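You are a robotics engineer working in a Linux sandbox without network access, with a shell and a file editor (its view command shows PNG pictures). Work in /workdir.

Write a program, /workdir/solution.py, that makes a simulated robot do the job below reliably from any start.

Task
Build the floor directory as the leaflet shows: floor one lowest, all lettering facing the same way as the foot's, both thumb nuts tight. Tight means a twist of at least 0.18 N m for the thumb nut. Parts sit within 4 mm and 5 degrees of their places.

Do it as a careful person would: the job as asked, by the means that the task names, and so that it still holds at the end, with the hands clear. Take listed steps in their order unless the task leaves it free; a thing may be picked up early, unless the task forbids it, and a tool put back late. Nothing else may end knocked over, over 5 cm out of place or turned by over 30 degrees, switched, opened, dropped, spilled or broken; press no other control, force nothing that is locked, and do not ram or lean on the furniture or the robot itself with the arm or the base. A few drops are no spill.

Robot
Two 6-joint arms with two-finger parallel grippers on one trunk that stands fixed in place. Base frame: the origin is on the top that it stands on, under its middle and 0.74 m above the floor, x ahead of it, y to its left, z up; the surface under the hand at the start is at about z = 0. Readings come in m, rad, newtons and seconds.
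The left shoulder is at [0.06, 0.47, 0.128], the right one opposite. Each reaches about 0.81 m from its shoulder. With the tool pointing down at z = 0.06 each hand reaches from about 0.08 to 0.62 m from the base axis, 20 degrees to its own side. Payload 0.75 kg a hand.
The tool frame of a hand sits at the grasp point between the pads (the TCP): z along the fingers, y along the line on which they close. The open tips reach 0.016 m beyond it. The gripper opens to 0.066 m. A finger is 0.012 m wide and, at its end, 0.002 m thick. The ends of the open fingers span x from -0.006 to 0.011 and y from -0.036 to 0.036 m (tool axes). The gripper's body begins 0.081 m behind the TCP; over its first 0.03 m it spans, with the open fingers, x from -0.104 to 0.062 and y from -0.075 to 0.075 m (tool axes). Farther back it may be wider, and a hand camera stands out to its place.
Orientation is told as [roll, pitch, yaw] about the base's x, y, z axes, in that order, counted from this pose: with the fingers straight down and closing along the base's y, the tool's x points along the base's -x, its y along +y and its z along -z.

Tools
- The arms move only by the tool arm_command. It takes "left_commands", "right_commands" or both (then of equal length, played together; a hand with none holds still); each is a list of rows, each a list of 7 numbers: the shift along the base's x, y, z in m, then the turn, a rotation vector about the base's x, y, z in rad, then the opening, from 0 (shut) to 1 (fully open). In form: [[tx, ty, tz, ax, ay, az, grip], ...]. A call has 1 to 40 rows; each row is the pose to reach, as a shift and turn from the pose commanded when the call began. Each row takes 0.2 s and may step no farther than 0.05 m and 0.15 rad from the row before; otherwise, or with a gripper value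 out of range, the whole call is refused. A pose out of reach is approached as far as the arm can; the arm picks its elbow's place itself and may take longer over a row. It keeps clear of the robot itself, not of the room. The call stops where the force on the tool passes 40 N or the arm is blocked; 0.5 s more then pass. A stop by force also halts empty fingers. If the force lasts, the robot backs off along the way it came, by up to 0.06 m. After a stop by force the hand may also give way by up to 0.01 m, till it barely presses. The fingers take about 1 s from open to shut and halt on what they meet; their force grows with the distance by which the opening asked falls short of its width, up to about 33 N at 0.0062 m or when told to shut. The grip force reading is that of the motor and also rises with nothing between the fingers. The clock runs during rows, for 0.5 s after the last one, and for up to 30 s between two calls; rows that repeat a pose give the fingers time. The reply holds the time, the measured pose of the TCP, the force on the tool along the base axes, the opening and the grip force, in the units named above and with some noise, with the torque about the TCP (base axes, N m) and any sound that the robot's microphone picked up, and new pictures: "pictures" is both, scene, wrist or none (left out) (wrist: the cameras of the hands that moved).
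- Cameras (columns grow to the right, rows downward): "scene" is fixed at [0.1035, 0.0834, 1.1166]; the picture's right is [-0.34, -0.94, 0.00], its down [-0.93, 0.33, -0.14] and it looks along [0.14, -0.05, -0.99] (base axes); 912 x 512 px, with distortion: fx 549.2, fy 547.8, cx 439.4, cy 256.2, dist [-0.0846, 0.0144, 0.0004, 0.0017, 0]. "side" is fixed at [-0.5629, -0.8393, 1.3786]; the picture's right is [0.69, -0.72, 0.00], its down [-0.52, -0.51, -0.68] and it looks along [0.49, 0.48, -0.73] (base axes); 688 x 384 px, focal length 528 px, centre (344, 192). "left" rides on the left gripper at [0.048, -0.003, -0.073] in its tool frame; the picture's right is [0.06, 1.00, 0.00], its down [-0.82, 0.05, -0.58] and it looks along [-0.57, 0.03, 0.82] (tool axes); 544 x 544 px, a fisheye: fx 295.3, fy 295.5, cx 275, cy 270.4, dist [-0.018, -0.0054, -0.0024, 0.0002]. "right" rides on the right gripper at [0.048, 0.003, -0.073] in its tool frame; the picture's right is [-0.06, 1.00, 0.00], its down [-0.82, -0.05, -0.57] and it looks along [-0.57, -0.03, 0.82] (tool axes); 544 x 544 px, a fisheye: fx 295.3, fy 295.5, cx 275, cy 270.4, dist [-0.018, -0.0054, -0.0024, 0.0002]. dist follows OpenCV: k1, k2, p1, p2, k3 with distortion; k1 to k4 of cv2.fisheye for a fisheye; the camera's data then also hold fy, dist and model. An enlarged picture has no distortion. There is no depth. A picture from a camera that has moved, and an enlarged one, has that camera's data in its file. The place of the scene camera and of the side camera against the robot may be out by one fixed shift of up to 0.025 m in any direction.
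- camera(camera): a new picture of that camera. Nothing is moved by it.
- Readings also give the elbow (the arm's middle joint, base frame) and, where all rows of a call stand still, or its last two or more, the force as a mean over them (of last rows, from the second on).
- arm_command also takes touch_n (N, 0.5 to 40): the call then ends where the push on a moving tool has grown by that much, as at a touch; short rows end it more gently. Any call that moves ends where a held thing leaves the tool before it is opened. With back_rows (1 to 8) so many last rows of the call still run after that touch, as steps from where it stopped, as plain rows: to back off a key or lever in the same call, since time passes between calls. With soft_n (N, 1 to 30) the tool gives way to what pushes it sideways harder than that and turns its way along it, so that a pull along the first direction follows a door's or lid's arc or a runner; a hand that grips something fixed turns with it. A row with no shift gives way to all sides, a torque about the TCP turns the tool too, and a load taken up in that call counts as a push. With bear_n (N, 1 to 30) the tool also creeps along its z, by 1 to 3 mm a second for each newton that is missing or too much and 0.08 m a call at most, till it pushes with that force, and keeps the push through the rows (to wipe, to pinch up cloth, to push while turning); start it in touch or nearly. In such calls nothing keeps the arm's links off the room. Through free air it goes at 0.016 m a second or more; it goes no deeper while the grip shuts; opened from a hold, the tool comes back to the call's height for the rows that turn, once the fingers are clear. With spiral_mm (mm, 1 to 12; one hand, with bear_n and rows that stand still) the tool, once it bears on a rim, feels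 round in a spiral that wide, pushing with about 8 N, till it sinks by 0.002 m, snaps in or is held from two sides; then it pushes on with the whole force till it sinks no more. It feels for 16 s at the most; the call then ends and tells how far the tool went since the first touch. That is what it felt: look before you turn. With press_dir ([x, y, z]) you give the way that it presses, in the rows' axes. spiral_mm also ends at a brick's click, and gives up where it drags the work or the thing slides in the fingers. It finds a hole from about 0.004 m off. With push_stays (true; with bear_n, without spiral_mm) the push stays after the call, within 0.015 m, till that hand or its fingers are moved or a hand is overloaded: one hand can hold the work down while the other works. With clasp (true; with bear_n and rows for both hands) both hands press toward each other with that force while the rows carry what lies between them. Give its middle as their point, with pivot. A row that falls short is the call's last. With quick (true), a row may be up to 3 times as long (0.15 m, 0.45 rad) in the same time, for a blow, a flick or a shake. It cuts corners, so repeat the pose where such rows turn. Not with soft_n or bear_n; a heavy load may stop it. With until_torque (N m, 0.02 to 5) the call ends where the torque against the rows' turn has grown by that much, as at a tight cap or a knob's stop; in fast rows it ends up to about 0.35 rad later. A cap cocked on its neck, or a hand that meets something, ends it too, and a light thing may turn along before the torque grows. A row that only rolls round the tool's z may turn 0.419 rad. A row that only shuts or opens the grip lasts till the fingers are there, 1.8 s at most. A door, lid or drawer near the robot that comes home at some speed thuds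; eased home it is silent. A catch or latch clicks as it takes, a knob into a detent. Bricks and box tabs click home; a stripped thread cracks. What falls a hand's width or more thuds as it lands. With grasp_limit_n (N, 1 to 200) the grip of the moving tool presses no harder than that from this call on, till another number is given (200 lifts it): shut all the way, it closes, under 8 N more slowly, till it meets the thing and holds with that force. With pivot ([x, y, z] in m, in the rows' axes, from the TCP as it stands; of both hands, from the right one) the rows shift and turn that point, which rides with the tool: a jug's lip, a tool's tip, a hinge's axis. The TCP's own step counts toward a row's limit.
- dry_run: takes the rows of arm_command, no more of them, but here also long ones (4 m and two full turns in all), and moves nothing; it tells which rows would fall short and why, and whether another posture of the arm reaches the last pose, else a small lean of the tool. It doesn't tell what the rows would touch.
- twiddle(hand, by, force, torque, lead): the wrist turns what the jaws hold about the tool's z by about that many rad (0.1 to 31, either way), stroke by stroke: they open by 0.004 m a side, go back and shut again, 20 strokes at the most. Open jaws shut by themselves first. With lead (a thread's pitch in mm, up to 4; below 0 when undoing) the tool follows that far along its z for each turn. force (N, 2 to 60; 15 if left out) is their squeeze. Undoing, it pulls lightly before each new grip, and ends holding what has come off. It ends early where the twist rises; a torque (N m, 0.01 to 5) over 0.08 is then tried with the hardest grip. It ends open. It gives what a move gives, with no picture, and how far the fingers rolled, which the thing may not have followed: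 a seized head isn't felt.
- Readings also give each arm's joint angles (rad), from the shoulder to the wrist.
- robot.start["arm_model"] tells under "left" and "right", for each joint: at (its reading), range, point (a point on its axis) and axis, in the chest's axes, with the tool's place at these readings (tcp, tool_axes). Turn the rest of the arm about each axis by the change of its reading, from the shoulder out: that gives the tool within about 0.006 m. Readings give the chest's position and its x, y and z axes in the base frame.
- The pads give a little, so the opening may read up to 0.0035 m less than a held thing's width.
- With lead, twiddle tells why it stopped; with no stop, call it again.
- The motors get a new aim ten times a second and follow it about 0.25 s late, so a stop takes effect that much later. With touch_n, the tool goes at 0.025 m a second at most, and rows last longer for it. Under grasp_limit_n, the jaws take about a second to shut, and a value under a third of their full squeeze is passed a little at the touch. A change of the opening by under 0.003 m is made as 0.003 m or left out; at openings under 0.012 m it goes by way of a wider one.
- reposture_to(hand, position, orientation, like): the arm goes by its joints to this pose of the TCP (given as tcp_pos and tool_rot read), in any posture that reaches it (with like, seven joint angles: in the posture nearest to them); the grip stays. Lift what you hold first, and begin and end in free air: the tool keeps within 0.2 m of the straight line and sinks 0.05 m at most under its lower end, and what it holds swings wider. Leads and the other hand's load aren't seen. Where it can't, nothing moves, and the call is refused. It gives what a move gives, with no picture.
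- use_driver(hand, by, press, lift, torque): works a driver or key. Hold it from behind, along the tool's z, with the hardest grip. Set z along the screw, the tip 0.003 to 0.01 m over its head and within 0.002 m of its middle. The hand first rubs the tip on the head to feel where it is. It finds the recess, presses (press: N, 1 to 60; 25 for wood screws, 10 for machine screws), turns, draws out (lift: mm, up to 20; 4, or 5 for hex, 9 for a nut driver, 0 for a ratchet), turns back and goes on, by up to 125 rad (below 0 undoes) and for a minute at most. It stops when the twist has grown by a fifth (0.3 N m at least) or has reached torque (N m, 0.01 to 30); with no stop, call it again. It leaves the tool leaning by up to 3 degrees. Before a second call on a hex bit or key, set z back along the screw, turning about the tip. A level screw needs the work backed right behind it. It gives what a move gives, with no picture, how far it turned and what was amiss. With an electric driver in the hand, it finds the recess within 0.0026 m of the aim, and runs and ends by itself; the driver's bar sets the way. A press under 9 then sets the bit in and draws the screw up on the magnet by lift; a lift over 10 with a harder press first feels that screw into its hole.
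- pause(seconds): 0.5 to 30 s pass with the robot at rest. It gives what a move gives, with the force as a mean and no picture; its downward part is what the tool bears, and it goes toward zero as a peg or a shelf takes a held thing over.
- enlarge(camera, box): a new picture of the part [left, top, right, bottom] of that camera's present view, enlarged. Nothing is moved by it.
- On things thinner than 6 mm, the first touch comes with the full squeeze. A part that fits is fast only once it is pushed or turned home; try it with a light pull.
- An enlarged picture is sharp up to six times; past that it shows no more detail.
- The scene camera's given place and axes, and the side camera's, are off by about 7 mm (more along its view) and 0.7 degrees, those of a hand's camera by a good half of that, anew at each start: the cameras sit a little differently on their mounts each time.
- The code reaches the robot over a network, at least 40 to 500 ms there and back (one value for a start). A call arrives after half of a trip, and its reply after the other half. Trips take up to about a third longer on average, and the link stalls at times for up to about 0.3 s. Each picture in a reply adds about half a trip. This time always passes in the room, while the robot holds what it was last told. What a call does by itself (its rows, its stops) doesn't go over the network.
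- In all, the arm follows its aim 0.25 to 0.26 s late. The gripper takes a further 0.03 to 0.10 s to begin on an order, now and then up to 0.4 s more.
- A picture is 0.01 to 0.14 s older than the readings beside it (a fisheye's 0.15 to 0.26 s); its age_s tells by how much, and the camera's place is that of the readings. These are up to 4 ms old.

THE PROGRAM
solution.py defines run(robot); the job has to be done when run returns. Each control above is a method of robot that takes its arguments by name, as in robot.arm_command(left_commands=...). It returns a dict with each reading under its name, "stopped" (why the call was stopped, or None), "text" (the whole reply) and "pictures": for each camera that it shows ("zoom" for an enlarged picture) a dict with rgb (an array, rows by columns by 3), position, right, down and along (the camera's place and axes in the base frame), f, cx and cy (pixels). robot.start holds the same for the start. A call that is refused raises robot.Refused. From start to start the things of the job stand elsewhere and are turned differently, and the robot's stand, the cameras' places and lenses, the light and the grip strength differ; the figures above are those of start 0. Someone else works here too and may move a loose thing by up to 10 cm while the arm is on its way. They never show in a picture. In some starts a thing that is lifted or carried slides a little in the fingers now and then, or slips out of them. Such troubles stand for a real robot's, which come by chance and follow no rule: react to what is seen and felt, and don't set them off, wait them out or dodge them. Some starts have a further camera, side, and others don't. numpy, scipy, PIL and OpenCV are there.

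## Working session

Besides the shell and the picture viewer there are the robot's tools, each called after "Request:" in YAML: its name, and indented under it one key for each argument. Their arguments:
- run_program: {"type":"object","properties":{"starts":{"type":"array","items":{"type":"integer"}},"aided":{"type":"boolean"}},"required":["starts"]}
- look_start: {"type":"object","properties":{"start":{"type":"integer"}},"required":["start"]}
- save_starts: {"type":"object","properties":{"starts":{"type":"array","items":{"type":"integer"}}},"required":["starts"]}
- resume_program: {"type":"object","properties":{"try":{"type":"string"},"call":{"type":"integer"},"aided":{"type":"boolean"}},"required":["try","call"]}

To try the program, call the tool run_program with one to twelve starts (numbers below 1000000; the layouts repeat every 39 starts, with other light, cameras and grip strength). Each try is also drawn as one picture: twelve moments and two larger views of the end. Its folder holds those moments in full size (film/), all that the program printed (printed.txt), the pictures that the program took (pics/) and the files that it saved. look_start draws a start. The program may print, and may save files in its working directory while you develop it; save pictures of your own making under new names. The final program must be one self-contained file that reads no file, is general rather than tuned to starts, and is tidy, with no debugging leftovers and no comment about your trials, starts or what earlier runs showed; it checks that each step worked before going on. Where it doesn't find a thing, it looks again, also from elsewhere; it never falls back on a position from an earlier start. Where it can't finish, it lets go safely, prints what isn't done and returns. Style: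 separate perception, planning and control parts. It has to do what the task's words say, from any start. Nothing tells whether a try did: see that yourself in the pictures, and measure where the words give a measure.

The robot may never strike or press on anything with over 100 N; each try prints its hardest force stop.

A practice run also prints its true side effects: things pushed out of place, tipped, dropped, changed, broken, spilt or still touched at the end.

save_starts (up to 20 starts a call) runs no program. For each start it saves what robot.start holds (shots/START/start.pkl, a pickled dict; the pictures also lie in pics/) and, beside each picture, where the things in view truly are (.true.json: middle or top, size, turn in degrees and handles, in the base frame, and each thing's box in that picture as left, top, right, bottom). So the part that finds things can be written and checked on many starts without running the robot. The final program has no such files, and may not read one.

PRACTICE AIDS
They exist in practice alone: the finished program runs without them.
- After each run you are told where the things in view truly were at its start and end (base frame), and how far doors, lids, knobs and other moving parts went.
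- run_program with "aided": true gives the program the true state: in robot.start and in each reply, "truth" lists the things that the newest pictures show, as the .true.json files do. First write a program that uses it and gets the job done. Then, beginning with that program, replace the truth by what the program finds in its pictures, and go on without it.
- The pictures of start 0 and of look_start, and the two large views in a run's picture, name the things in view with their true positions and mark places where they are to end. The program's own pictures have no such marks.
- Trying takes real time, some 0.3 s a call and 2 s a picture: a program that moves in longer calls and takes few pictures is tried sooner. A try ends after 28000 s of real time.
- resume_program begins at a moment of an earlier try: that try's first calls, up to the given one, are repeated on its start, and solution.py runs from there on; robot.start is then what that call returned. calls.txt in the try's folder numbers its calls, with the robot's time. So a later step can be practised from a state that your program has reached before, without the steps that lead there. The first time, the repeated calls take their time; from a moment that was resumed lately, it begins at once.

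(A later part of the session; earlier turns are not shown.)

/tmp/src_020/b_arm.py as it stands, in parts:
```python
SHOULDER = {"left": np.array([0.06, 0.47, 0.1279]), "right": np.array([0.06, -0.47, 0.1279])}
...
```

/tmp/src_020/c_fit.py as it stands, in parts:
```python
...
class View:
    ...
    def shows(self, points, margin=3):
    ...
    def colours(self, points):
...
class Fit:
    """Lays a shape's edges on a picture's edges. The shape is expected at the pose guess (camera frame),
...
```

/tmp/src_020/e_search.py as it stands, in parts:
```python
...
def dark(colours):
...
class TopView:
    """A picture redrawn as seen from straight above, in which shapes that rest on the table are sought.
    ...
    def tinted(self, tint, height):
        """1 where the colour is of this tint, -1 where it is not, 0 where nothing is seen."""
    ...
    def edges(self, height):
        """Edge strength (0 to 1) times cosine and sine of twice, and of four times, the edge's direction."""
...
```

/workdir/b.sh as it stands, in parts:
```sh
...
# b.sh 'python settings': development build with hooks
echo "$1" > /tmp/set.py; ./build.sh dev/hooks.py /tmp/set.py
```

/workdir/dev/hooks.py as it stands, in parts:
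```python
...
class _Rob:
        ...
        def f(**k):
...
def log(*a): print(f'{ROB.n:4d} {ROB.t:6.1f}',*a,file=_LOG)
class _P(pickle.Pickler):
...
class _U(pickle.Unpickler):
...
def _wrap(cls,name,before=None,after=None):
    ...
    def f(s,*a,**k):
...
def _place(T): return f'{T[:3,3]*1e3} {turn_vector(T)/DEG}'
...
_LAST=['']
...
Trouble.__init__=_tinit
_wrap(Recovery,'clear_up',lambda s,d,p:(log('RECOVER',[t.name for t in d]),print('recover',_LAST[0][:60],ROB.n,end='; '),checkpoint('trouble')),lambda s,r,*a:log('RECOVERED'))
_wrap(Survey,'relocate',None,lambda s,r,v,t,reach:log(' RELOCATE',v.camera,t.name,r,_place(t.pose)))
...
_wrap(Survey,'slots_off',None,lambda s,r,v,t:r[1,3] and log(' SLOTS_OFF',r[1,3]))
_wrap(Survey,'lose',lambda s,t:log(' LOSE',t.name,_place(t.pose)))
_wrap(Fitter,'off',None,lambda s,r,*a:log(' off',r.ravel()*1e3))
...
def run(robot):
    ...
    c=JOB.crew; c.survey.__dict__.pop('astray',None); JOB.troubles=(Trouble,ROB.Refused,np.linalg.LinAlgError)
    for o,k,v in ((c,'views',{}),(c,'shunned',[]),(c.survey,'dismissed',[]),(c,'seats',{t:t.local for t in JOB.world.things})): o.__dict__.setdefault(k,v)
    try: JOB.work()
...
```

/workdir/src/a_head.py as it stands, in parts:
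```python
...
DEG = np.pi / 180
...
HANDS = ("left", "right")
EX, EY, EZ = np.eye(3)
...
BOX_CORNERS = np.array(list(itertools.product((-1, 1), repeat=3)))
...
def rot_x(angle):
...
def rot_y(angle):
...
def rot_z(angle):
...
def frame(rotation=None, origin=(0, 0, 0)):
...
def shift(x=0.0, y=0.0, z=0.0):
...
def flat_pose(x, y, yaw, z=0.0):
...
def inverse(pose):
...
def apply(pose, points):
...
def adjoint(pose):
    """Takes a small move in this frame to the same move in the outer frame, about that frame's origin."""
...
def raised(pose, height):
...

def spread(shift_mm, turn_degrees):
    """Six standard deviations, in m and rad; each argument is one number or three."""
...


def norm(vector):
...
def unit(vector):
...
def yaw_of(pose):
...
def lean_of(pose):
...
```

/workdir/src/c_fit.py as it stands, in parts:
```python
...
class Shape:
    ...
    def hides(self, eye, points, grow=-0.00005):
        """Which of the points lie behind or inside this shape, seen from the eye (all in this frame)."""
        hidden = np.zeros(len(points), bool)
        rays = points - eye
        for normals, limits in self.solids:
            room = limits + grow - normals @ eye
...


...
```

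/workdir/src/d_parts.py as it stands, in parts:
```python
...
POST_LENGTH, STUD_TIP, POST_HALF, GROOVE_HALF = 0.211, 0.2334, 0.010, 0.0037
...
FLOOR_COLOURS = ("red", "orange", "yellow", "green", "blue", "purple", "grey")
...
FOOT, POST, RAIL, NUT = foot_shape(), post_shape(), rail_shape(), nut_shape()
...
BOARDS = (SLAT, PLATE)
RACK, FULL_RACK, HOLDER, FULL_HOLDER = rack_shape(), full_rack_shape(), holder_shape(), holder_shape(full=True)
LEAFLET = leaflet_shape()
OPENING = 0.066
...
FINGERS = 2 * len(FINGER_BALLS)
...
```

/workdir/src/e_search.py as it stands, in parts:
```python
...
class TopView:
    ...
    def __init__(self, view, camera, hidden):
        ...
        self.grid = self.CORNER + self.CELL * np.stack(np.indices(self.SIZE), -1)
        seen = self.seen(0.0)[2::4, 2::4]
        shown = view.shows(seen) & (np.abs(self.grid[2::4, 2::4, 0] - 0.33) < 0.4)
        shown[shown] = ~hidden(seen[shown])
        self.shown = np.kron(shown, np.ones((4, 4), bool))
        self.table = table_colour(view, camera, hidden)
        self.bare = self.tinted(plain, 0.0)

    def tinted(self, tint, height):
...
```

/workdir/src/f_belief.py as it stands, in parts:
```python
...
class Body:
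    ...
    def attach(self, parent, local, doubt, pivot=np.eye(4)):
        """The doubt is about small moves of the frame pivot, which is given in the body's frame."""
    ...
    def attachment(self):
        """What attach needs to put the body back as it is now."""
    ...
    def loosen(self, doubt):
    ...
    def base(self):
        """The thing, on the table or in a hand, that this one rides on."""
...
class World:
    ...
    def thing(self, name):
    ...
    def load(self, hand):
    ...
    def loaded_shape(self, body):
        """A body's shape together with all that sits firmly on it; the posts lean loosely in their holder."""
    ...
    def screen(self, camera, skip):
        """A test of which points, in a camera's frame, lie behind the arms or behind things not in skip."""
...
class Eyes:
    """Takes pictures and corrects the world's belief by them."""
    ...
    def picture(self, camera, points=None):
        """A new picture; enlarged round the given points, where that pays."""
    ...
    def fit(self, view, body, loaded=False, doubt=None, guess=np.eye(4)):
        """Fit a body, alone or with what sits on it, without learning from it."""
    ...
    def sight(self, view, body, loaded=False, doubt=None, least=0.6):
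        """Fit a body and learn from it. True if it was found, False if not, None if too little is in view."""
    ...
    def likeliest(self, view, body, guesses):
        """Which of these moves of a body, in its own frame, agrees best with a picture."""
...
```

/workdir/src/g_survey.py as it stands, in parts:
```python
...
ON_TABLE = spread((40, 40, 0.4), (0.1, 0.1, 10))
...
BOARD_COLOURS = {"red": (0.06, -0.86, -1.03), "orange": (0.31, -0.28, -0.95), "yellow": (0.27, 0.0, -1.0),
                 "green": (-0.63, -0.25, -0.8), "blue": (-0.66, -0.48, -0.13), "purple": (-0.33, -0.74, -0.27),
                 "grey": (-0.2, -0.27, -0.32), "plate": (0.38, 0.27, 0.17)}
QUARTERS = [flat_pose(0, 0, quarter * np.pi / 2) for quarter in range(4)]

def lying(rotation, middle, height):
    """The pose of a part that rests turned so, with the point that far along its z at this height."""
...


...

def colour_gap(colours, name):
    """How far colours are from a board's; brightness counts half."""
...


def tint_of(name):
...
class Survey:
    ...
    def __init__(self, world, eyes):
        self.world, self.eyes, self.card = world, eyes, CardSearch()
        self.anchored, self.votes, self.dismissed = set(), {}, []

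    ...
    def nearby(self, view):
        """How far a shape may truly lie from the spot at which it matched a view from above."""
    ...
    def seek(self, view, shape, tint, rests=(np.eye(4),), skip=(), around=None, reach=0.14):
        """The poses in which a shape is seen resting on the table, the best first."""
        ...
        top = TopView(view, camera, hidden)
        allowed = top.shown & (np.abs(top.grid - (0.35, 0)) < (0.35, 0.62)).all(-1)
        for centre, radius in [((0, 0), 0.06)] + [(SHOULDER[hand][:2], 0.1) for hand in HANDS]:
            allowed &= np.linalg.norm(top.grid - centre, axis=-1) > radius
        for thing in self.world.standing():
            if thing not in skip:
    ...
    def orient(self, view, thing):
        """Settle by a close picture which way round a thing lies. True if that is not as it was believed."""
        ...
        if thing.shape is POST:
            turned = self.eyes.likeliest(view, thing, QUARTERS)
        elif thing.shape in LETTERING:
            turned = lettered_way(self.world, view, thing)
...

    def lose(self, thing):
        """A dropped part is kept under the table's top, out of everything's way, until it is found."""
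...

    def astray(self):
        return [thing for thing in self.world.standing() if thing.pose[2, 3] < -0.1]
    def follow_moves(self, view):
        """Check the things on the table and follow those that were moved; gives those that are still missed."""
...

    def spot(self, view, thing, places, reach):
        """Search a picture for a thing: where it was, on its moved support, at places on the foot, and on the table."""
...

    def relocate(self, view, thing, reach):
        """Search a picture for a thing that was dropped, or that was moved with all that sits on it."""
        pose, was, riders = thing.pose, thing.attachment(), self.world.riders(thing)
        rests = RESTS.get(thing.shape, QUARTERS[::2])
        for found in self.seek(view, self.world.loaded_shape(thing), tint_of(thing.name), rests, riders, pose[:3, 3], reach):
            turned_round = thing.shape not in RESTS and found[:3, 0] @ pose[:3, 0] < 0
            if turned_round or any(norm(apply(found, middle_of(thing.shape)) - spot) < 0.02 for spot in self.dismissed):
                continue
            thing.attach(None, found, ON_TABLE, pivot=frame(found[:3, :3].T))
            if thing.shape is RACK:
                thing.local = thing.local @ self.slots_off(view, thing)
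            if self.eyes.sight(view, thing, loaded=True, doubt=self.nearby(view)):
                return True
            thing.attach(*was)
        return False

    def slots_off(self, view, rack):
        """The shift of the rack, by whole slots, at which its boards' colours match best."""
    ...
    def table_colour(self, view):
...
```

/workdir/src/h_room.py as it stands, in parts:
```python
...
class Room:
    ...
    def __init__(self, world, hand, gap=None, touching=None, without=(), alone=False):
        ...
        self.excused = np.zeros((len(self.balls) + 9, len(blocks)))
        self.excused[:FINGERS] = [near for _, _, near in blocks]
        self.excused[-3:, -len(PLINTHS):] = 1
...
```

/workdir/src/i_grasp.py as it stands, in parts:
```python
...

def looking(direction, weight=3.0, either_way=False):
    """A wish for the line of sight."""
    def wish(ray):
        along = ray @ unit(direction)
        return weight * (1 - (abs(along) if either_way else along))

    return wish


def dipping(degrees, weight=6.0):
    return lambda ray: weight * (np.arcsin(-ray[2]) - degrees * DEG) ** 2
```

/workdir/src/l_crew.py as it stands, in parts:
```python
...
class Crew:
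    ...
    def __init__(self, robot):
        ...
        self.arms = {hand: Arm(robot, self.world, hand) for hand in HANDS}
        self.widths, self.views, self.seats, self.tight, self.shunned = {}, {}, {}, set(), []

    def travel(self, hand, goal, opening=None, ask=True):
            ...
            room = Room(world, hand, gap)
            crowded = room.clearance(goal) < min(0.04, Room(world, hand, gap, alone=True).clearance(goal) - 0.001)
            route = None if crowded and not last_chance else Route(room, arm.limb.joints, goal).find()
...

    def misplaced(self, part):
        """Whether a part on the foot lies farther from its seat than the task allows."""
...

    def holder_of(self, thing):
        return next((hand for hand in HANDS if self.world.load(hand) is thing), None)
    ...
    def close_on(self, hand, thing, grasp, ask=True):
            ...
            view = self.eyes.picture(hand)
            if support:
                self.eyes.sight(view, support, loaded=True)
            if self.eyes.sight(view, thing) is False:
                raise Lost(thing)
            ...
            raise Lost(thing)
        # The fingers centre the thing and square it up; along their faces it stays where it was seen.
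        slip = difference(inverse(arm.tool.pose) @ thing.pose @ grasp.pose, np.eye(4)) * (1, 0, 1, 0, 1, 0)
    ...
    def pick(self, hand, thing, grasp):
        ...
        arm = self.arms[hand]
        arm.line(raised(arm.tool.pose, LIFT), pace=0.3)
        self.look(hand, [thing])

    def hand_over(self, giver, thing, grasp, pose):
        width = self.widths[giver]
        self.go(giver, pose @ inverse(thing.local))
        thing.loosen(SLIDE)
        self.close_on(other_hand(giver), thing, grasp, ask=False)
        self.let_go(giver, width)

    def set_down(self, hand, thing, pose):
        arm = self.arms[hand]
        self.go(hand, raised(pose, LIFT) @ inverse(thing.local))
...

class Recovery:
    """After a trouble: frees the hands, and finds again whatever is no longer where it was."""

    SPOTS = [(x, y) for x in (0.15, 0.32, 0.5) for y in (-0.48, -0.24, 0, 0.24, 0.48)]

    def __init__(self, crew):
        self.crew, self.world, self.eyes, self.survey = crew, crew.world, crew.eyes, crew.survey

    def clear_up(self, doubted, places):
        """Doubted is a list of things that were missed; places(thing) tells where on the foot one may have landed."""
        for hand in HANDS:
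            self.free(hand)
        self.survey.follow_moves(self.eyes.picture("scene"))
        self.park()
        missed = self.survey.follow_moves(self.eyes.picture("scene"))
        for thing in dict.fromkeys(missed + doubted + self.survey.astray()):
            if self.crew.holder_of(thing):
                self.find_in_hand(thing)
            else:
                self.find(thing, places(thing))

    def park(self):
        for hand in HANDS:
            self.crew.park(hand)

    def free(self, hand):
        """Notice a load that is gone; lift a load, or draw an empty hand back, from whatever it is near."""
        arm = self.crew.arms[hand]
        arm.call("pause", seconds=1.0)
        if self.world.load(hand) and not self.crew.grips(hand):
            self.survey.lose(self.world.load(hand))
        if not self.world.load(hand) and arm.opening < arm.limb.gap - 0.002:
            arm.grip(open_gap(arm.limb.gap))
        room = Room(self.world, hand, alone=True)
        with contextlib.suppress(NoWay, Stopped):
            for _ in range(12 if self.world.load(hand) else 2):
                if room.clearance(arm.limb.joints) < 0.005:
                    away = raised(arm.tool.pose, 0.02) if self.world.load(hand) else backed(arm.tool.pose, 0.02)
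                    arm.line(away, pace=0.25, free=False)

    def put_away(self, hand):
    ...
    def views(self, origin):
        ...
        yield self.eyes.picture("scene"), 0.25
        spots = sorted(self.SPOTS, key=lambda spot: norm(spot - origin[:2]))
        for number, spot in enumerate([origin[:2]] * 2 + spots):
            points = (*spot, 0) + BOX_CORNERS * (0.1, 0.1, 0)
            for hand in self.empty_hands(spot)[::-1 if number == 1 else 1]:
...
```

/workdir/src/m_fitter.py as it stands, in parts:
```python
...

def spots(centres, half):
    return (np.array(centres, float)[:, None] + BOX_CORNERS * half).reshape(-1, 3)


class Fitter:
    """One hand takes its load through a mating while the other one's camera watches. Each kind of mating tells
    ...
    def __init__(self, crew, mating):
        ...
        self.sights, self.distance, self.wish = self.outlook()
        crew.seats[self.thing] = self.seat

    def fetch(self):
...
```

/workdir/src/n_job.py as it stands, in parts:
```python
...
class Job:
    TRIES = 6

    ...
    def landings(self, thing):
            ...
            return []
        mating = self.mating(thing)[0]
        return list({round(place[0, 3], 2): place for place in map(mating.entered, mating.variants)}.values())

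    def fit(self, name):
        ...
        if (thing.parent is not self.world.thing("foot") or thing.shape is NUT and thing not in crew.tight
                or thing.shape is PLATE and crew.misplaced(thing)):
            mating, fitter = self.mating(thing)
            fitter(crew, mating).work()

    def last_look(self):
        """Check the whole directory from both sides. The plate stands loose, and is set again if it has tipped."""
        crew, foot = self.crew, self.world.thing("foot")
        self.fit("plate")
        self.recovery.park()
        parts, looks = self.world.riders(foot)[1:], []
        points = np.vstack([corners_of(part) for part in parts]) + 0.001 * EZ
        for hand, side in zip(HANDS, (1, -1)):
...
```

```bash
cd /workdir && rm -rf src_bak_028 && cp -r src src_bak_028 && cat > src/gh_hunt.py <<'E'
# ======================================================================================================
# Perception: finding a fallen part
# ======================================================================================================

HUES = {name: -np.diff(BOARD_COLOURS[name]) for name in FLOOR_COLOURS[:-1]}
HUES.update(table=(0, 0), wood=(0.27, 0.3), pale=(0.1, 0.08))
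SHADES = {FOOT: ["dark"], NUT: ["dark"], POST: ["pale", "dark"], RAIL: ["pale", "dark"], RACK: ["wood"], HOLDER: ["wood"],
          LEAFLET: list(HUES) + ["dark"]}


def shade_of(colours):
    """The names of colours, which are counted from the table's."""
    gaps = np.linalg.norm(-np.diff(colours)[..., None, :] - list(HUES.values()), axis=-1)
    names = np.array(list(HUES))[gaps.argmin(-1)]
    return np.where(dark(colours) & np.isin(names, ("table", "pale")), "dark", names)


def shades_on(thing):
    return SHADES.get(thing.shape, [thing.name] if thing.name in HUES else ["pale", "dark"])


def long_axis(shape):
    return EZ if shape in (POST, NUT) else EX


def spine(shape):
    """Where, counted from its middle, points lie on a part's long axis."""
    return np.linspace(-0.95, 0.95, 15) * (shape.blocks[0][1] @ long_axis(shape))


def shows_its_colour(world, view, thing):
    """False if a picture shows another colour where a board should be."""
    camera, shape = world.cameras[view.camera].pose, thing.shape
    seen = apply(inverse(camera) @ thing.pose, middle_of(shape) + np.outer(spine(shape), EX))
    seen = seen[view.shows(seen) & ~world.screen(view.camera, [thing])(seen)]
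    if shape not in BOARDS or len(seen) < 4:
        return True
    table = table_colour(view, camera, world.screen(view.camera, ()))
    return shade_of(np.median(view.colours(seen), 0) - table) in shades_on(thing) + ["table"] * (thing.name not in HUES)


class Hunt:
    """Searches several pictures at once for a part that has fallen, however it has come to lie: for its long
    axis by the colours that no known thing accounts for, and for its roll by its edges."""

    def __init__(self, world, thing):
        self.world, self.thing, self.shape = world, thing, thing.shape
        self.clues, self.close_ups, self.dismissed, self.random = [], [], [], np.random.default_rng(0)

    def add(self, view):
        """Note a picture's clues, drawn on the table: over 1 on the part's colour, -1 on the bare table, else 0."""
        world, camera = self.world, self.world.cameras[view.camera].pose
        top = TopView(view, camera, world.screen(view.camera, [self.thing]))
        shades, like = shade_of(view.colours(top.seen(0.0)) - top.table), np.zeros(top.SIZE, np.uint8)
        for shade in shades_on(self.thing):
            unlike = [thing for thing in world.things if thing is self.thing or shade not in shades_on(thing)]
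            clear = top.in_sight(world.screen(view.camera, unlike)) & top.free
            like |= cv2.erode(clear.astype(np.uint8), np.ones((5, 5))) & (shades == shade)
        like = cv2.morphologyEx(like, cv2.MORPH_OPEN, np.ones((2, 2)))
        inside, outside = (cv2.distanceTransform(mask, cv2.DIST_L2, 3) for mask in (like, 1 - like))
        depth = np.median(self.shape.blocks[0][1]) / top.CELL
        clues = np.maximum(1 + 0.08 * np.minimum(inside, depth) - 0.4 * outside, -np.maximum(top.bare, 0))
        self.clues.append((camera[:3, 3], clues, top.grid[like > 0]))

    def add_close_up(self, view):
        self.close_ups.append((view, self.world.cameras[view.camera].pose, self.world.screen(view.camera, [self.thing])))

    def scores(self, middles, ways):
        points = middles[:, None] + spine(self.shape)[:, None] * ways[:, None]
        scores = -3 * middles[:, 2]
        for eye, clues, _ in self.clues:
            spots = eye[:2] + (points - eye)[..., :2] * eye[2] / np.maximum(eye[2] - points[..., 2:], 1e-3)
            cells = np.float32((spots - TopView.CORNER) / TopView.CELL)
            scores += cv2.remap(clues, cells[..., 1], cells[..., 0], cv2.INTER_LINEAR).mean(1)
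        for middle in self.dismissed:
            scores[np.linalg.norm(middles - middle, axis=1) < 0.015] = 0
        return scores

    def likeliest_axis(self):
        """The part's middle and the way of its long axis, bred from random guesses; None if nothing is like it."""
        random, steps, count = self.random, spine(self.shape), 30000
        rays = np.vstack([np.c_[spots, np.zeros(len(spots)), np.tile(eye, (len(spots), 1))] for eye, _, spots in self.clues])
        if not len(rays):
            return None
        spots, eyes = np.hsplit(random.choice(rays, count), 2)
        ways = random.normal(size=(count, 3))
        ways[:, 2] *= random.choice((0, 0.1, 0.5), count)
        ways /= np.linalg.norm(ways, axis=1, keepdims=True)
        middles = spots + (eyes - spots) * random.exponential(0.02, (count, 1)) / eyes[:, 2:] + ways * random.choice(steps, (count, 1))
        for step in np.geomspace(0.01, 0.0007, 14):
            middles[:, 2] = np.maximum(middles[:, 2], self.shape.blocks[0][1].min() + steps[-1] * np.abs(ways[:, 2]) * (self.shape is not NUT))
            scores = self.scores(middles, ways)
            best = np.argsort(-scores)[:300]
            axis, score = (middles[best[0]], ways[best[0]]), scores[best[0]]
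            shake = step * random.normal(size=(2, 6000, 3)) * (np.arange(6000) % 20 > 0)[:, None]
            middles, ways = np.repeat(middles[best], 20, 0) + shake[0], np.repeat(ways[best], 20, 0) + shake[1] / steps[-1]
            ways /= np.linalg.norm(ways, axis=1, keepdims=True)
        return axis if score > 0.6 else None

    def poses(self, middle, way):
        """The poses that the part may have on an axis."""
        angles = np.arange(12) * np.pi / 6
        level = np.c_[way, unit(np.cross(EZ, way + 1e-9)), unit(np.cross(way, np.cross(EZ, way + 1e-9)))]
        if self.shape is NUT:
            turns = [np.eye(3), rot_x(np.pi)] + [rot_z(angle) @ rot_y(np.pi / 2) for angle in angles]
        elif self.shape is POST:
            turns = [level @ rot_x(angle) @ rot_y(end * np.pi / 2) for angle in angles for end in (-1, 1)]
        else:
            turns = [level @ rot_x(angle) for angle in angles[:6 if self.shape in BOARDS else 12]]
        return [frame(rotation, middle) @ shift(*-middle_of(self.shape)) for rotation in turns]

    def fits_from(self, pose):
        """Fit the edges in the last two close pictures, to and fro."""
        axis, fits = long_axis(self.shape), []
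        root = adjoint(shift(*middle_of(self.shape))) * spread(4 + 5 * axis, 12 if self.shape is NUT else 2 + 10 * axis)
        doubt = root @ root.T
        for view, camera, hidden in (self.close_ups[-2:] * 3)[:3]:
            fits.append(Fit(view, self.shape, inverse(camera) @ pose, doubt, hidden, starts=12))
            pose, doubt = camera @ fits[-1].pose, fits[-1].root @ fits[-1].cov @ fits[-1].root.T + np.diag(spread(1.2, 0.5) ** 2)
        return fits[1:], pose

    def best_pose(self, axis):
        """The part's pose on an axis; None if the close pictures don't bear one out."""
        fits, pose = max(map(self.fits_from, self.poses(*axis)), key=lambda item: sum(f.score - 0.4 * f.count for f in item[0]))
        if min(fit.count for fit in fits) > 25 and min(fit.match for fit in fits) > 0.62:
            return pose
        self.dismissed.append(axis[0])
        return None


E
python3 - <<'E'
import sys; sys.path.insert(0,'dev'); from ed import *
sub('e','''        seen = self.seen(0.0)[2::4, 2::4]
        shown = view.shows(seen) & (np.abs(self.grid[2::4, 2::4, 0] - 0.33) < 0.4)
        shown[shown] = ~hidden(seen[shown])
        self.shown = np.kron(shown, np.ones((4, 4), bool))
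        self.table = table_colour(view, camera, hidden)
        self.bare = self.tinted(plain, 0.0)
''','''        self.shown, self.table = self.in_sight(hidden), table_colour(view, camera, hidden)
        self.bare = self.tinted(plain, 0.0)
        self.free = (np.abs(self.grid - (0.35, 0)) < (0.35, 0.62)).all(-1)
        for centre, radius in [((0, 0), 0.06)] + [(SHOULDER[hand][:2], 0.1) for hand in HANDS]:
            self.free &= np.linalg.norm(self.grid - centre, axis=-1) > radius

    def in_sight(self, hidden):
        seen = self.seen(0.0)[::2, ::2]
        shown = self.view.shows(seen) & (np.abs(self.grid[::2, ::2, 0] - 0.33) < 0.4)
        shown[shown] = ~hidden(seen[shown])
        return np.kron(shown, np.ones((2, 2), bool))
''')
sub('c','''        hidden = np.zeros(len(points), bool)
        rays = points - eye
''','''        hidden = np.zeros(len(points), bool)
        rays = points - eye
''')
sub('g','''        allowed = top.shown & (np.abs(top.grid - (0.35, 0)) < (0.35, 0.62)).all(-1)
        for centre, radius in [((0, 0), 0.06)] + [(SHOULDER[hand][:2], 0.1) for hand in HANDS]:
            allowed &= np.linalg.norm(top.grid - centre, axis=-1) > radius
''','''        allowed = top.shown & top.free
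''')
cut('g','def lying(','def colour_gap','')
sub('g','self.anchored, self.votes, self.dismissed = set(), {}, []','self.anchored, self.votes = set(), {}')
cut('g','    def spot(','    def slots_off','''    def relocate(self, view, thing, reach):
        """Search a picture for a thing that was moved over the table with all that sits on it."""
        pose, was, riders = thing.pose, thing.attachment(), self.world.riders(thing)
        rest = inverse(flat_pose(*apply(pose, middle_of(thing.shape))[:2], yaw_of(pose))) @ pose
        rests = [turned @ rest for turned in QUARTERS[::2]]
        for found in self.seek(view, self.world.loaded_shape(thing), tint_of(thing.name), rests, riders, pose[:3, 3], reach):
            if thing.shape is NUT or np.trace(found[:3, :3].T @ pose[:3, :3]) > 1:
                thing.attach(None, found, ON_TABLE, pivot=frame(found[:3, :3].T))
                if thing.shape is RACK:
                    thing.local = thing.local @ self.slots_off(view, thing)
                if self.eyes.sight(view, thing, loaded=True, doubt=self.nearby(view)):
                    return True
                thing.attach(*was)
        return False

''')
sub('g','''            turned = self.eyes.likeliest(view, thing, QUARTERS)
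''','''            ends = np.eye(4), frame(rot_x(np.pi), POST_LENGTH * EZ)
            turned = self.eyes.likeliest(view, thing, [end @ quarter for end in ends for quarter in QUARTERS])
''')
sub('h','self.excused[:FINGERS] = [near for _, _, near in blocks]','self.excused[:FINGERS] = [1 if near else 0.005 * self.touching for _, _, near in blocks]')
sub('l','self.widths, self.views, self.seats, self.tight, self.shunned = {}, {}, {}, set(), []','self.widths, self.views, self.homes, self.tight, self.shunned = {}, {}, {}, set(), []')
sub('l','min(0.04, Room','min(0.07, Room')
cut('l','    def misplaced','    def holder_of','')
sub('l','''        # The fingers centre the thing''','''        if support:
            self.homes[thing] = thing.attachment()
        # The fingers centre the thing''')
sub('l','''        arm.line(raised(arm.tool.pose, LIFT), pace=0.3)
        self.look(hand, [thing])
''','''        arm.line(raised(arm.tool.pose, LIFT), pace=0.3)
        self.get_clear(hand)
        self.look(hand, [thing])

    def get_clear(self, hand):
        """Lift a load, or draw an empty hand back, from whatever it is near."""
        arm, room, loaded = self.arms[hand], Room(self.world, hand, alone=True), self.world.load(hand)
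        with contextlib.suppress(NoWay):
            for _ in range(12 if loaded else 2):
                if room.clearance(arm.limb.joints) < 0.003:
                    arm.line(raised(arm.tool.pose, 0.02) if loaded else backed(arm.tool.pose, 0.02), pace=0.25, free=False)
''')
cut('l','class Recovery',None,'''class Recovery:
    """After a trouble: frees the hands, and finds again whatever is no longer where it was."""

    SPOTS = [(x, y) for x in (0.15, 0.32, 0.5) for y in (-0.48, -0.24, 0, 0.24, 0.48)]
    FALLEN = spread(2, 1.5)

    def __init__(self, crew):
        self.crew, self.world, self.eyes, self.survey = crew, crew.world, crew.eyes, crew.survey

    def clear_up(self, doubted, landings):
        """Doubted is a list of things that were missed; landings(thing) tells where on the foot one may have landed."""
        for hand in HANDS:
            self.free(hand)
        self.survey.follow_moves(self.eyes.picture("scene"))
        self.park()
        missed = self.survey.follow_moves(self.eyes.picture("scene")) + doubted + self.survey.astray()
        for support in dict.fromkeys(thing.base() for thing in missed if thing.base().shape not in GRASPS):
            self.follow(support)
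        for part in dict.fromkeys(thing for thing in missed if thing.shape in GRASPS):
            if self.crew.holder_of(part):
                self.find_in_hand(part)
            else:
                self.find_fallen(part, landings(part))

    def park(self):
        for hand in HANDS:
            self.crew.park(hand)

    def free(self, hand):
        """Notice a load that is gone, open an empty hand, and get clear of the work."""
        arm = self.crew.arms[hand]
        arm.call("pause", seconds=1.0)
        if self.world.load(hand) and not self.crew.grips(hand):
            self.survey.lose(self.world.load(hand))
        with contextlib.suppress(Stopped):
            if not self.world.load(hand) and arm.opening < arm.limb.gap + 0.002 < OPENING:
                arm.grip(open_gap(arm.limb.gap))
        with contextlib.suppress(Stopped):
            self.crew.get_clear(hand)

    def put_away(self, hand):
        """Set a hand's load down on the table, and park the hand."""
        self.free(hand)
        if self.world.load(hand):
            place = resting_place(self.world, hand, self.crew.held(hand))
            if place is None:
                raise NoWay(f"no room to set the {self.world.load(hand).name} down")
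            self.crew.set_down(hand, self.world.load(hand), place)
        self.crew.park(hand)

    def follow(self, support):
        """Find the foot, the rack or the holder where it was, or pushed elsewhere."""
        was = support.attachment()
        for number, view in enumerate(self.views(support.pose[:3, 3])):
            reach = 0.25 if number < 3 else 2.0
            if self.eyes.sight(view, support, loaded=True, least=0.7) or self.survey.relocate(view, support, reach):
                hand = self.look_closely(support, dipping(60))
                if not hand or self.eyes.sight(self.eyes.picture(hand), support, loaded=True) is not False:
                    return
                support.attach(*was)
        raise Trouble(f"the {support.name} is nowhere to be seen")

    def find_in_hand(self, part):
        view = self.eyes.picture(self.crew.holder_of(part))
        swings = [part.pivot @ frame(rot_y(angle * DEG)) @ inverse(part.pivot) for angle in range(-90, 91, 10)]
        part.loosen(Eyes.SLIPPED)
        part.local = part.local @ self.eyes.likeliest(view, part, swings)
        self.eyes.sight(view, part)

    def find_fallen(self, part, landings):
        """Look for a part on its last support and in its place on the foot, if it was last near these; then anywhere."""
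        origin, homes = part.pose[:3, 3], self.crew.homes
        if part.parent:
            homes[part] = part.attachment()
        for place in [homes[part]] * (part in homes) + landings if part in homes else landings:
            part.attach(*place)
            if norm((part.pose[:3, 3] - origin)[:2]) < 0.13 and self.is_there(part):
                return
        hunt = Hunt(self.world, part)
        self.survey.lose(part, origin)
        for view in self.views(origin):
            hunt.add(view)
            if self.track_down(hunt):
                return
            self.survey.lose(part, origin)
        raise Trouble(f"the {part.name} is nowhere to be seen")

    def is_there(self, part):
        """Whether a close look shows a part on its support."""
        hand = self.look_closely(part, looking(part.parent.pose[:3, 1] - EZ, 8, either_way=False))
        if not hand:
            return False
        view = self.eyes.picture(hand)
        self.eyes.sight(view, part.parent, loaded=True)
        part.loosen(Eyes.SLACK.get(part.parent.shape, spread((1, 1, 2), 0.5)))
        return bool(self.eyes.sight(self.eyes.picture(hand, corners_of(part)), part, least=0.7)) and shows_its_colour(self.world, view, part)

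    def track_down(self, hunt):
        """Look from two sides at the likeliest spot; True if the part is there."""
        part, rough, rays = hunt.thing, hunt.likeliest_axis(), []
        if rough is None:
            return False
        part.attach(None, hunt.poses(*rough)[0], self.FALLEN)
        for _ in range(2):
            hand = self.look_closely(part, lambda ray: dipping(60)(ray) + sum(30 * max(ray @ other - 0.7, 0) for other in rays))
            if hand:
                hunt.add(self.eyes.picture(hand))
                view = self.eyes.picture(hand, spots(corners_of(part), 0.012))
                hunt.add_close_up(view)
                rays.append(unit(rough[0] - self.world.cameras[hand].pose[:3, 3]))
        axis = hunt.likeliest_axis() if rays else None
        pose = hunt.best_pose(axis) if axis and norm(axis[0] - rough[0]) < 0.04 else None
        if pose is None:
            return False
        part.attach(None, pose, self.FALLEN, shift(*middle_of(part.shape)))
        self.eyes.sight(view, part)
        self.survey.orient(view, part)
        part.local = raised(part.local, max(-corners_of(part)[:, 2].min(), 0))
        return True

    def views(self, origin):
        """Pictures of the table, first round a point, then ever farther off."""
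        yield self.eyes.picture("scene")
        spots = sorted(self.SPOTS, key=lambda spot: norm(spot - origin[:2]))
        for number, spot in enumerate([origin[:2]] * 2 + spots):
            points = (*spot, 0) + BOX_CORNERS * (0.1, 0.1, 0)
            for hand in self.empty_hands(spot)[::-1 if number == 1 else 1]:
                if self.crew.watch(hand, points, 0.36, dipping(70)):
                    yield self.eyes.picture(hand)
                    break

    def empty_hands(self, spot):
        hands = [hand for hand in HANDS if not self.world.load(hand)]
        return sorted(hands, key=lambda hand: norm(SHOULDER[hand][:2] - spot[:2]))

    def look_closely(self, thing, wish):
        """Bring a hand's camera close to a thing; gives the hand, or None."""
        points = corners_of(thing) + 0.001 * EZ
        return next((hand for hand in self.empty_hands(points.mean(0)) if self.crew.watch(hand, points, 0.24, wish)), None)


''')
sub('l','''        for place in [homes[part]] * (part in homes) + landings if part in homes else landings:
''','''        for place in ([homes[part]] if part in homes else []) + landings:
''')
sub('l','looking(part.parent.pose[:3, 1] - EZ, 8, either_way=False))','facing(part.parent.pose[:3, 1]))')
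sub('i','''def looking(direction, weight=3.0, either_way=False):
    """A wish for the line of sight."""
    def wish(ray):
        along = ray @ unit(direction)
        return weight * (1 - (abs(along) if either_way else along))

    return wish


def dipping(degrees, weight=6.0):
    return lambda ray: weight * (np.arcsin(-ray[2]) - degrees * DEG) ** 2
''','''def looking(direction):
    """A wish for the line of sight."""
    return lambda ray: 3 * (1 - ray @ unit(direction))


def dipping(degrees):
    return lambda ray: 6 * (np.arcsin(-ray[2]) - degrees * DEG) ** 2


def facing(normal):
    """A wish to look down at an upright face, from either side."""
    return lambda ray: 3 * min(looking(side * normal - EZ)(ray) for side in (-1, 1))
''')
cut('g','    def lose(','    def astray','''    def lose(self, thing, origin):
        """A dropped part is kept under the table's top, out of everything's way, until it is found."""
        thing.attach(None, shift(*origin[:2], -0.5), np.zeros(6))

''')
sub('l','self.survey.lose(self.world.load(hand))','self.survey.lose(self.world.load(hand), self.world.load(hand).pose[:3, 3])')
cut('m','def spots(','class Fitter','')
sub('a','def spread(','''def spots(centres, half):
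    return (np.array(centres, float)[:, None] + BOX_CORNERS * half).reshape(-1, 3)


def spread(''')
sub('l','''        spots = sorted(self.SPOTS, key=lambda spot: norm(spot - origin[:2]))
        for number, spot in enumerate([origin[:2]] * 2 + spots):
''','''        farther = sorted(self.SPOTS, key=lambda spot: norm(spot - origin[:2]))
        for number, spot in enumerate([origin[:2]] * 2 + farther):
''')
sub('m','        crew.seats[self.thing] = self.seat\n','')
sub('n','''        mating = self.mating(thing)[0]
        return list({round(place[0, 3], 2): place for place in map(mating.entered, mating.variants)}.values())
''','''        mating, fitter = self.mating(thing)
        places = {round(place[0, 3], 2): place for place in map(mating.entered, mating.variants)}
        return [(mating.foot, place, fitter.PLAY) for place in places.values()]

    def misplaced(self, part):
        """Whether a part on the foot lies farther from its seat than the task allows."""
        mating, middle = self.mating(part)[0], middle_of(part.shape)
        gaps = [norm(apply(part.local, middle) - apply(mating.seat(variant), middle)) for variant in mating.variants]
        return min(gaps) > 0.004 or lean_of(part.local) > 5 * DEG
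''')
sub('n','crew.misplaced','self.misplaced',0)
sub('n','TRIES = 6','TRIES = 8')
sub('n','''        amiss = [part.name for part, *found in zip(parts, *looks) if self.misplaced(part) or False in found and True not in found]
        if amiss:
            raise Trouble("not seen in place: " + ", ".join(amiss))
''','''        amiss = [part for part, *found in zip(parts, *looks) if self.misplaced(part) or False in found and True not in found]
        if self.world.thing("plate") in amiss:
            raise Lost(self.world.thing("plate"))
        if amiss:
            raise Trouble("not seen in place: " + ", ".join(part.name for part in amiss))
''')
E
grep -n "either_way\|dipping(.*,\|RESTS\|looking(.*, [0-9]" src/*.py; cat src/*.py | grep -n "^# [A-Z]" ; ls src
```

```text
src/i_grasp.py:254:    return lambda ray: 3 * min(looking(side * normal - EZ)(ray) for side in (-1, 1))
src/l_crew.py:267:            hand = self.look_closely(part, lambda ray: dipping(60)(ray) + sum(30 * max(ray @ other - 0.7, 0) for other in rays))
src/m_fitter.py:148:        return sights, 0.22, looking(self.foot.pose[:3, 1] - 0.5 * EZ)
src/m_fitter.py:175:        return sights, 0.22, looking(self.foot.pose[:3, 1] - 0.4 * EZ)
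src/m_fitter.py:308:        return sights, 0.2, looking(self.foot.pose[:3, 1] - 0.7 * EZ)
src/n_job.py:77:            hand = next((h for h in hands if crew.watch(h, points, distance, looking(thing.pose[:3, 1] - steepness * EZ))), None)
src/n_job.py:129:            if crew.watch(hand, points, 0.33, looking(foot.pose[:3, 1] - (0, side, 0.4))):
20:# Geometry
206:# Perception: pictures and the fitting of edges
458:# Perception: the shapes of the parts and of the hand
460:# Each part's frame lies under its middle, x along its length, z up; lettering faces its -y.
461:# A post's x points out of its groove.
587:# Balls (x, y, z, radius) that enclose the hand, in the tool's frame; a finger's y counts from its inner face.
619:# Perception: searching the table
753:# Perception: what is believed about arms, cameras and things
1060:# Perception: finding and telling apart the things of the job
1260:# The lettered face of a thing: its y, its height, and patches (x from, x to, z from, z to, in mm); the last is bare.
1294:# Perception: finding a fallen part
1424:# Planning: room for the arms
1449:# The robot refuses poses in which these balls of a hand (tool's frame) meet those of its arm's root (from the shoulder).
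1616:# Planning: grasps and changes of grasp
1830:# Planning: viewpoints
1872:# Planning: the matings
2047:# Control
2175:# Control: skills of the two arms and their cameras
2478:# Control: carrying out the matings
2800:# The job
2803:# Views of the table for the left hand, mirrored for the right: point, bearing, elevation and distance.
a_head.py
b_arm.py
c_fit.py
d_parts.py
e_search.py
f_belief.py
g_survey.py
gh_hunt.py
h_room.py
i_grasp.py
j_mate.py
k_control.py
l_crew.py
m_fitter.py
n_job.py
```

```bash
cd /workdir && python3 - <<'E'
import sys,re; sys.path.insert(0,'dev'); from ed import *
for f in ('src/a_head.py','src/l_crew.py','src/m_fitter.py','dev/hooks.py'):
    s=open(f).read(); s=re.sub(r'\bspots\(','boxes(',s); open(f,'w').write(s)
sub('a','''def boxes(centres, half):
''','''def boxes(centres, half):
    """The corners of boxes round these points."""
''')
H='dev/hooks.py'
sub(H,"_wrap(Survey,'lose',lambda s,t:log(' LOSE',t.name,_place(t.pose)))","""_wrap(Survey,'lose',lambda s,t,o:log(' LOSE',t.name,o*1e3))
def _truth(p): return [(x['name'],(np.array(x['centre'])*1e3).round().tolist(),(np.array(x['size'])*1e3).round().tolist(),x.get('yaw')) for x in ROB.truth or [] if 'centre' in x and norm(np.array(x['centre'])-p)<.035]
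def _mid(t): return apply(t.pose,middle_of(t.shape))
def _added(s,r,v):
    c=s.clues[-1][1]; cv2.imwrite(f'h_{ROB.n:04d}.png',np.uint8(np.clip(90+90*c,0,255))[::-1,::-1]); log('  clues',v.camera,len(s.clues[-1][2]))
    _P(open(f'hv_{ROB.n:04d}.pkl','wb')).dump((s.world,s.thing,v))
_wrap(Hunt,'add',None,_added)
_wrap(Hunt,'add_close_up',None,lambda s,r,v:_P(open(f'hc_{ROB.n:04d}.pkl','wb')).dump((s.world,s.thing,v)))
_wrap(Hunt,'likeliest_axis',None,lambda s,r:log('  AXIS',r and (r[0]*1e3,r[1].round(2).tolist(),s.scores(r[0][None],r[1][None]).round(2).tolist())))
_wrap(Hunt,'fits_from',None,lambda s,r,p:log('  fit roll',[(f.count,round(f.match,2)) for f in r[0]],round(sum(f.score-.4*f.count for f in r[0])),apply(r[1],middle_of(s.shape))*1e3,r[1][2,:3].round(2).tolist()))
_wrap(Recovery,'track_down',None,lambda s,r,h:(log(' TRACKED',r,h.thing.name,_mid(h.thing)*1e3,'up',h.thing.pose[2,:3].round(2).tolist(),'yaw',round(yaw_of(h.thing.pose)/DEG),_truth(_mid(h.thing))),print('+' if r else '-',end=' ')))
_wrap(Recovery,'is_there',None,lambda s,r,t:(log(' IS_THERE',r,t.name,t.parent.name,_place(t.local),_truth(_mid(t))),r and print('on',t.parent.name,end=' ')))
DROPS={}; _send=Arm.send; _ROWS=[0]
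def _send2(s,aims,*a,**k):
    t=s.world.load(s.hand); plan=t and DROPS.get(t.name)
    if not plan or k or s.opening>0: return _send(s,aims,*a,**k)
    if _ROWS[0]+len(aims)<plan[0]: _ROWS[0]+=len(aims); return _send(s,aims,*a,**k)
    n=max(plan.pop(0)-_ROWS[0],1); _ROWS[0]=0; _send(s,aims[:n])
    log('DROP',t.name,_mid(t)*1e3); print('DROP',t.name,end=' '); s.opening=s.limb.gap+.008
    with contextlib.suppress(Stopped): _send(s,(aims[n:]+aims[-1:]*2)[:2])
    with contextlib.suppress(Stopped): _send(s,[s.aim]*4)
    s.opening=s.limb.gap; _W=JOB.crew.widths; _W[s.hand]=-1
    raise Stopped('dropped')
Arm.send=_send2
def drops(seed,names=PARTS,most=60,each=1):
    r=np.random.default_rng(seed+int(os.path.basename(os.getcwd()).split('_')[1][5:]))
    return {n:r.integers(3,most,each).tolist() for n in names}""")
sub(H,"(c.survey,'dismissed',[]),(c,'seats',{t:t.local for t in JOB.world.things})","(c,'homes',{})")
sub(H,"print('recover',_LAST[0][:60],ROB.n,end='; ')","print('; recover',_LAST[0][:50],ROB.n,end=' ')")
E
./b.sh 'DROPS=drops(0)'
```

```text
(no output)
```

Request:
run_program:
  starts: [113,140]
  aided: true

```text
start 113: the program ran to its end; ended at 2651 s after 922 calls; force stops 0; side effects: none; picture: runs/029_start113/film.png
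truly, at the start (base frame, m): grooved post middle [0.313, -0.319, 0.123], turned 180.0 degrees; grooved post middle [0.312, -0.389, 0.123], turned -90.0 degrees; top rail middle [0.46, -0.392, 0.01], turned -118.0 degrees; floor slat middle [0.242, 0.214, 0.019], turned -66.0 degrees; floor slat middle [0.16, 0.178, 0.019], turned -66.0 degrees; floor slat middle [0.297, 0.239, 0.019], turned -66.0 degrees; floor slat middle [0.187, 0.19, 0.019], turned -66.0 degrees; floor slat middle [0.132, 0.165, 0.019], turned -66.0 degrees; floor slat middle [0.269, 0.227, 0.019], turned -66.0 degrees; floor slat middle [0.214, 0.202, 0.019], turned -66.0 degrees; welcome plate middle [0.324, 0.251, 0.029], turned -66.0 degrees; thumb nut middle [0.122, -0.249, 0.009], turned -117.0 degrees; thumb nut middle [0.223, -0.416, 0.009], turned 137.0 degrees; sign foot middle [0.33, -0.12, 0.018], turned -90.0 degrees; slat holder middle [0.228, 0.208, 0.007], turned -66.0 degrees; post holder middle [0.313, -0.354, 0.015], turned -90.0 degrees
truly, at the end (base frame, m): grooved post middle [0.236, -0.396, 0.01], turned 86.0 degrees; grooved post middle [0.312, -0.389, 0.123], turned -90.0 degrees; top rail middle [0.46, -0.392, 0.01], turned -118.0 degrees; floor slat middle [0.242, 0.214, 0.019], turned -66.0 degrees; floor slat middle [0.16, 0.178, 0.019], turned -66.0 degrees; floor slat middle [0.297, 0.239, 0.019], turned -66.0 degrees; floor slat middle [0.187, 0.19, 0.019], turned -66.0 degrees; floor slat middle [0.132, 0.165, 0.019], turned -66.0 degrees; floor slat middle [0.269, 0.227, 0.019], turned -66.0 degrees; floor slat middle [0.214, 0.202, 0.019], turned -66.0 degrees; welcome plate middle [0.324, 0.251, 0.029], turned -66.0 degrees; thumb nut middle [0.122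, -0.249, 0.009], turned -117.0 degrees; thumb nut middle [0.184, -0.387, 0.013], turned -40.0 degrees; post holder middle [0.313, -0.354, 0.015], turned -90.0 degrees
truly, parts that move: way bar (green end pushed in: it drives in; red: o slides from -5 (shut) to 5 (open) mm: 5 at the start, 5 to 5 on the way, 5 at the end
; recover stopped in row 7 (right hand): the held thing left 40 on holder DROP first post ; recover dropped 65 - - - - - - - - - - - - - - - - - - ; recover the first post is nowhere to be seen 221 - - - - - - - - - + ; recover the first post is not where it should be 314 - - - - - - - - - - - - - - - - - - ; recover the first post is nowhere to be seen 464 - - - - - - - - - - - - - - - - - - ; recover the first post is nowhere to be seen 614 - - - - - - - - - - - - - - - - - - ; recover the first post is nowhere to be seen 764 - - - - - - - - - - - - - - - - - - FAILED Trouble('the first post is nowhere to be seen')
done ['inspection'] 922 2650

start 140: the program ran to its end; ended at 1237 s after 640 calls; force stops 0; side effects: none; picture: runs/029_start140/film.png
truly, at the start (base frame, m): grooved post middle [0.143, -0.218, 0.123], turned -153.0 degrees; grooved post middle [0.175, -0.28, 0.123], turned -63.0 degrees; top rail middle [0.478, -0.199, 0.01], turned 102.0 degrees; floor slat middle [0.327, 0.337, 0.019], turned -120.0 degrees; floor slat middle [0.249, 0.382, 0.019], turned -120.0 degrees; floor slat middle [0.379, 0.307, 0.019], turned -120.0 degrees; floor slat middle [0.275, 0.367, 0.019], turned -120.0 degrees; floor slat middle [0.223, 0.397, 0.019], turned -120.0 degrees; floor slat middle [0.353, 0.322, 0.019], turned -120.0 degrees; floor slat middle [0.301, 0.352, 0.019], turned -120.0 degrees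; welcome plate middle [0.405, 0.292, 0.029], turned -120.0 degrees; thumb nut middle [0.424, -0.036, 0.009], turned 149.0 degrees; thumb nut middle [0.164, -0.092, 0.009], turned 123.0 degrees; slat holder middle [0.314, 0.345, 0.007], turned -120.0 degrees; post holder middle [0.159, -0.249, 0.015], turned -63.0 degrees
truly, at the end (base frame, m): grooved post middle [0.33, 0.138, 0.125], turned -90.0 degrees; grooved post middle [0.33, -0.078, 0.125], turned 90.0 degrees; top rail middle [0.478, -0.199, 0.01], turned 102.0 degrees; floor slat middle [0.33, 0.03, 0.049], turned -90.0 degrees; floor slat middle [0.33, 0.03, 0.075], turned -90.0 degrees; floor slat middle [0.292, 0.028, 0.011], turned -92.0 degrees; floor slat middle [0.275, 0.367, 0.019], turned -120.0 degrees; floor slat middle [0.223, 0.397, 0.019], turned -120.0 degrees; floor slat middle [0.353, 0.322, 0.019], turned -120.0 degrees; floor slat middle [0.301, 0.352, 0.019], turned -120.0 degrees; welcome plate middle [0.405, 0.292, 0.029], turned -120.0 degrees; thumb nut middle [0.445, -0.039, 0.009], turned 146.0 degrees; thumb nut middle [0.164, -0.092, 0.009], turned 123.0 degrees; slat holder middle [0.314, 0.345, 0.007], turned -120.0 degrees
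; recover a row fell short 2 DROP first post retry first post; ; recover the first post is not where it should be 63 - - - - - - - - - - - - - - - - - - ; recover the first post is nowhere to be seen 216 - - + DROP second post retry second post; ; recover the second post is not where it should be 313 - - - - + DROP red retry red; ; recover the red is not where it should be 441 on foot DROP orange retry orange; ; recover the orange is not where it should be 473 - + DROP yellow retry yellow; ; recover the yellow is not where it should be 579 + ; recover no way to pick up the yellow 596 ; recover no way to pick up the yellow 602 ; recover no way to pick up the yellow 608 ; recover no way to pick up the yellow 614 ; recover no way to pick up the yellow 620 ; recover no way to pick up the yellow 626 FAILED Trouble('no way to pick up the yellow')
done ['orange'] 640 1237
```

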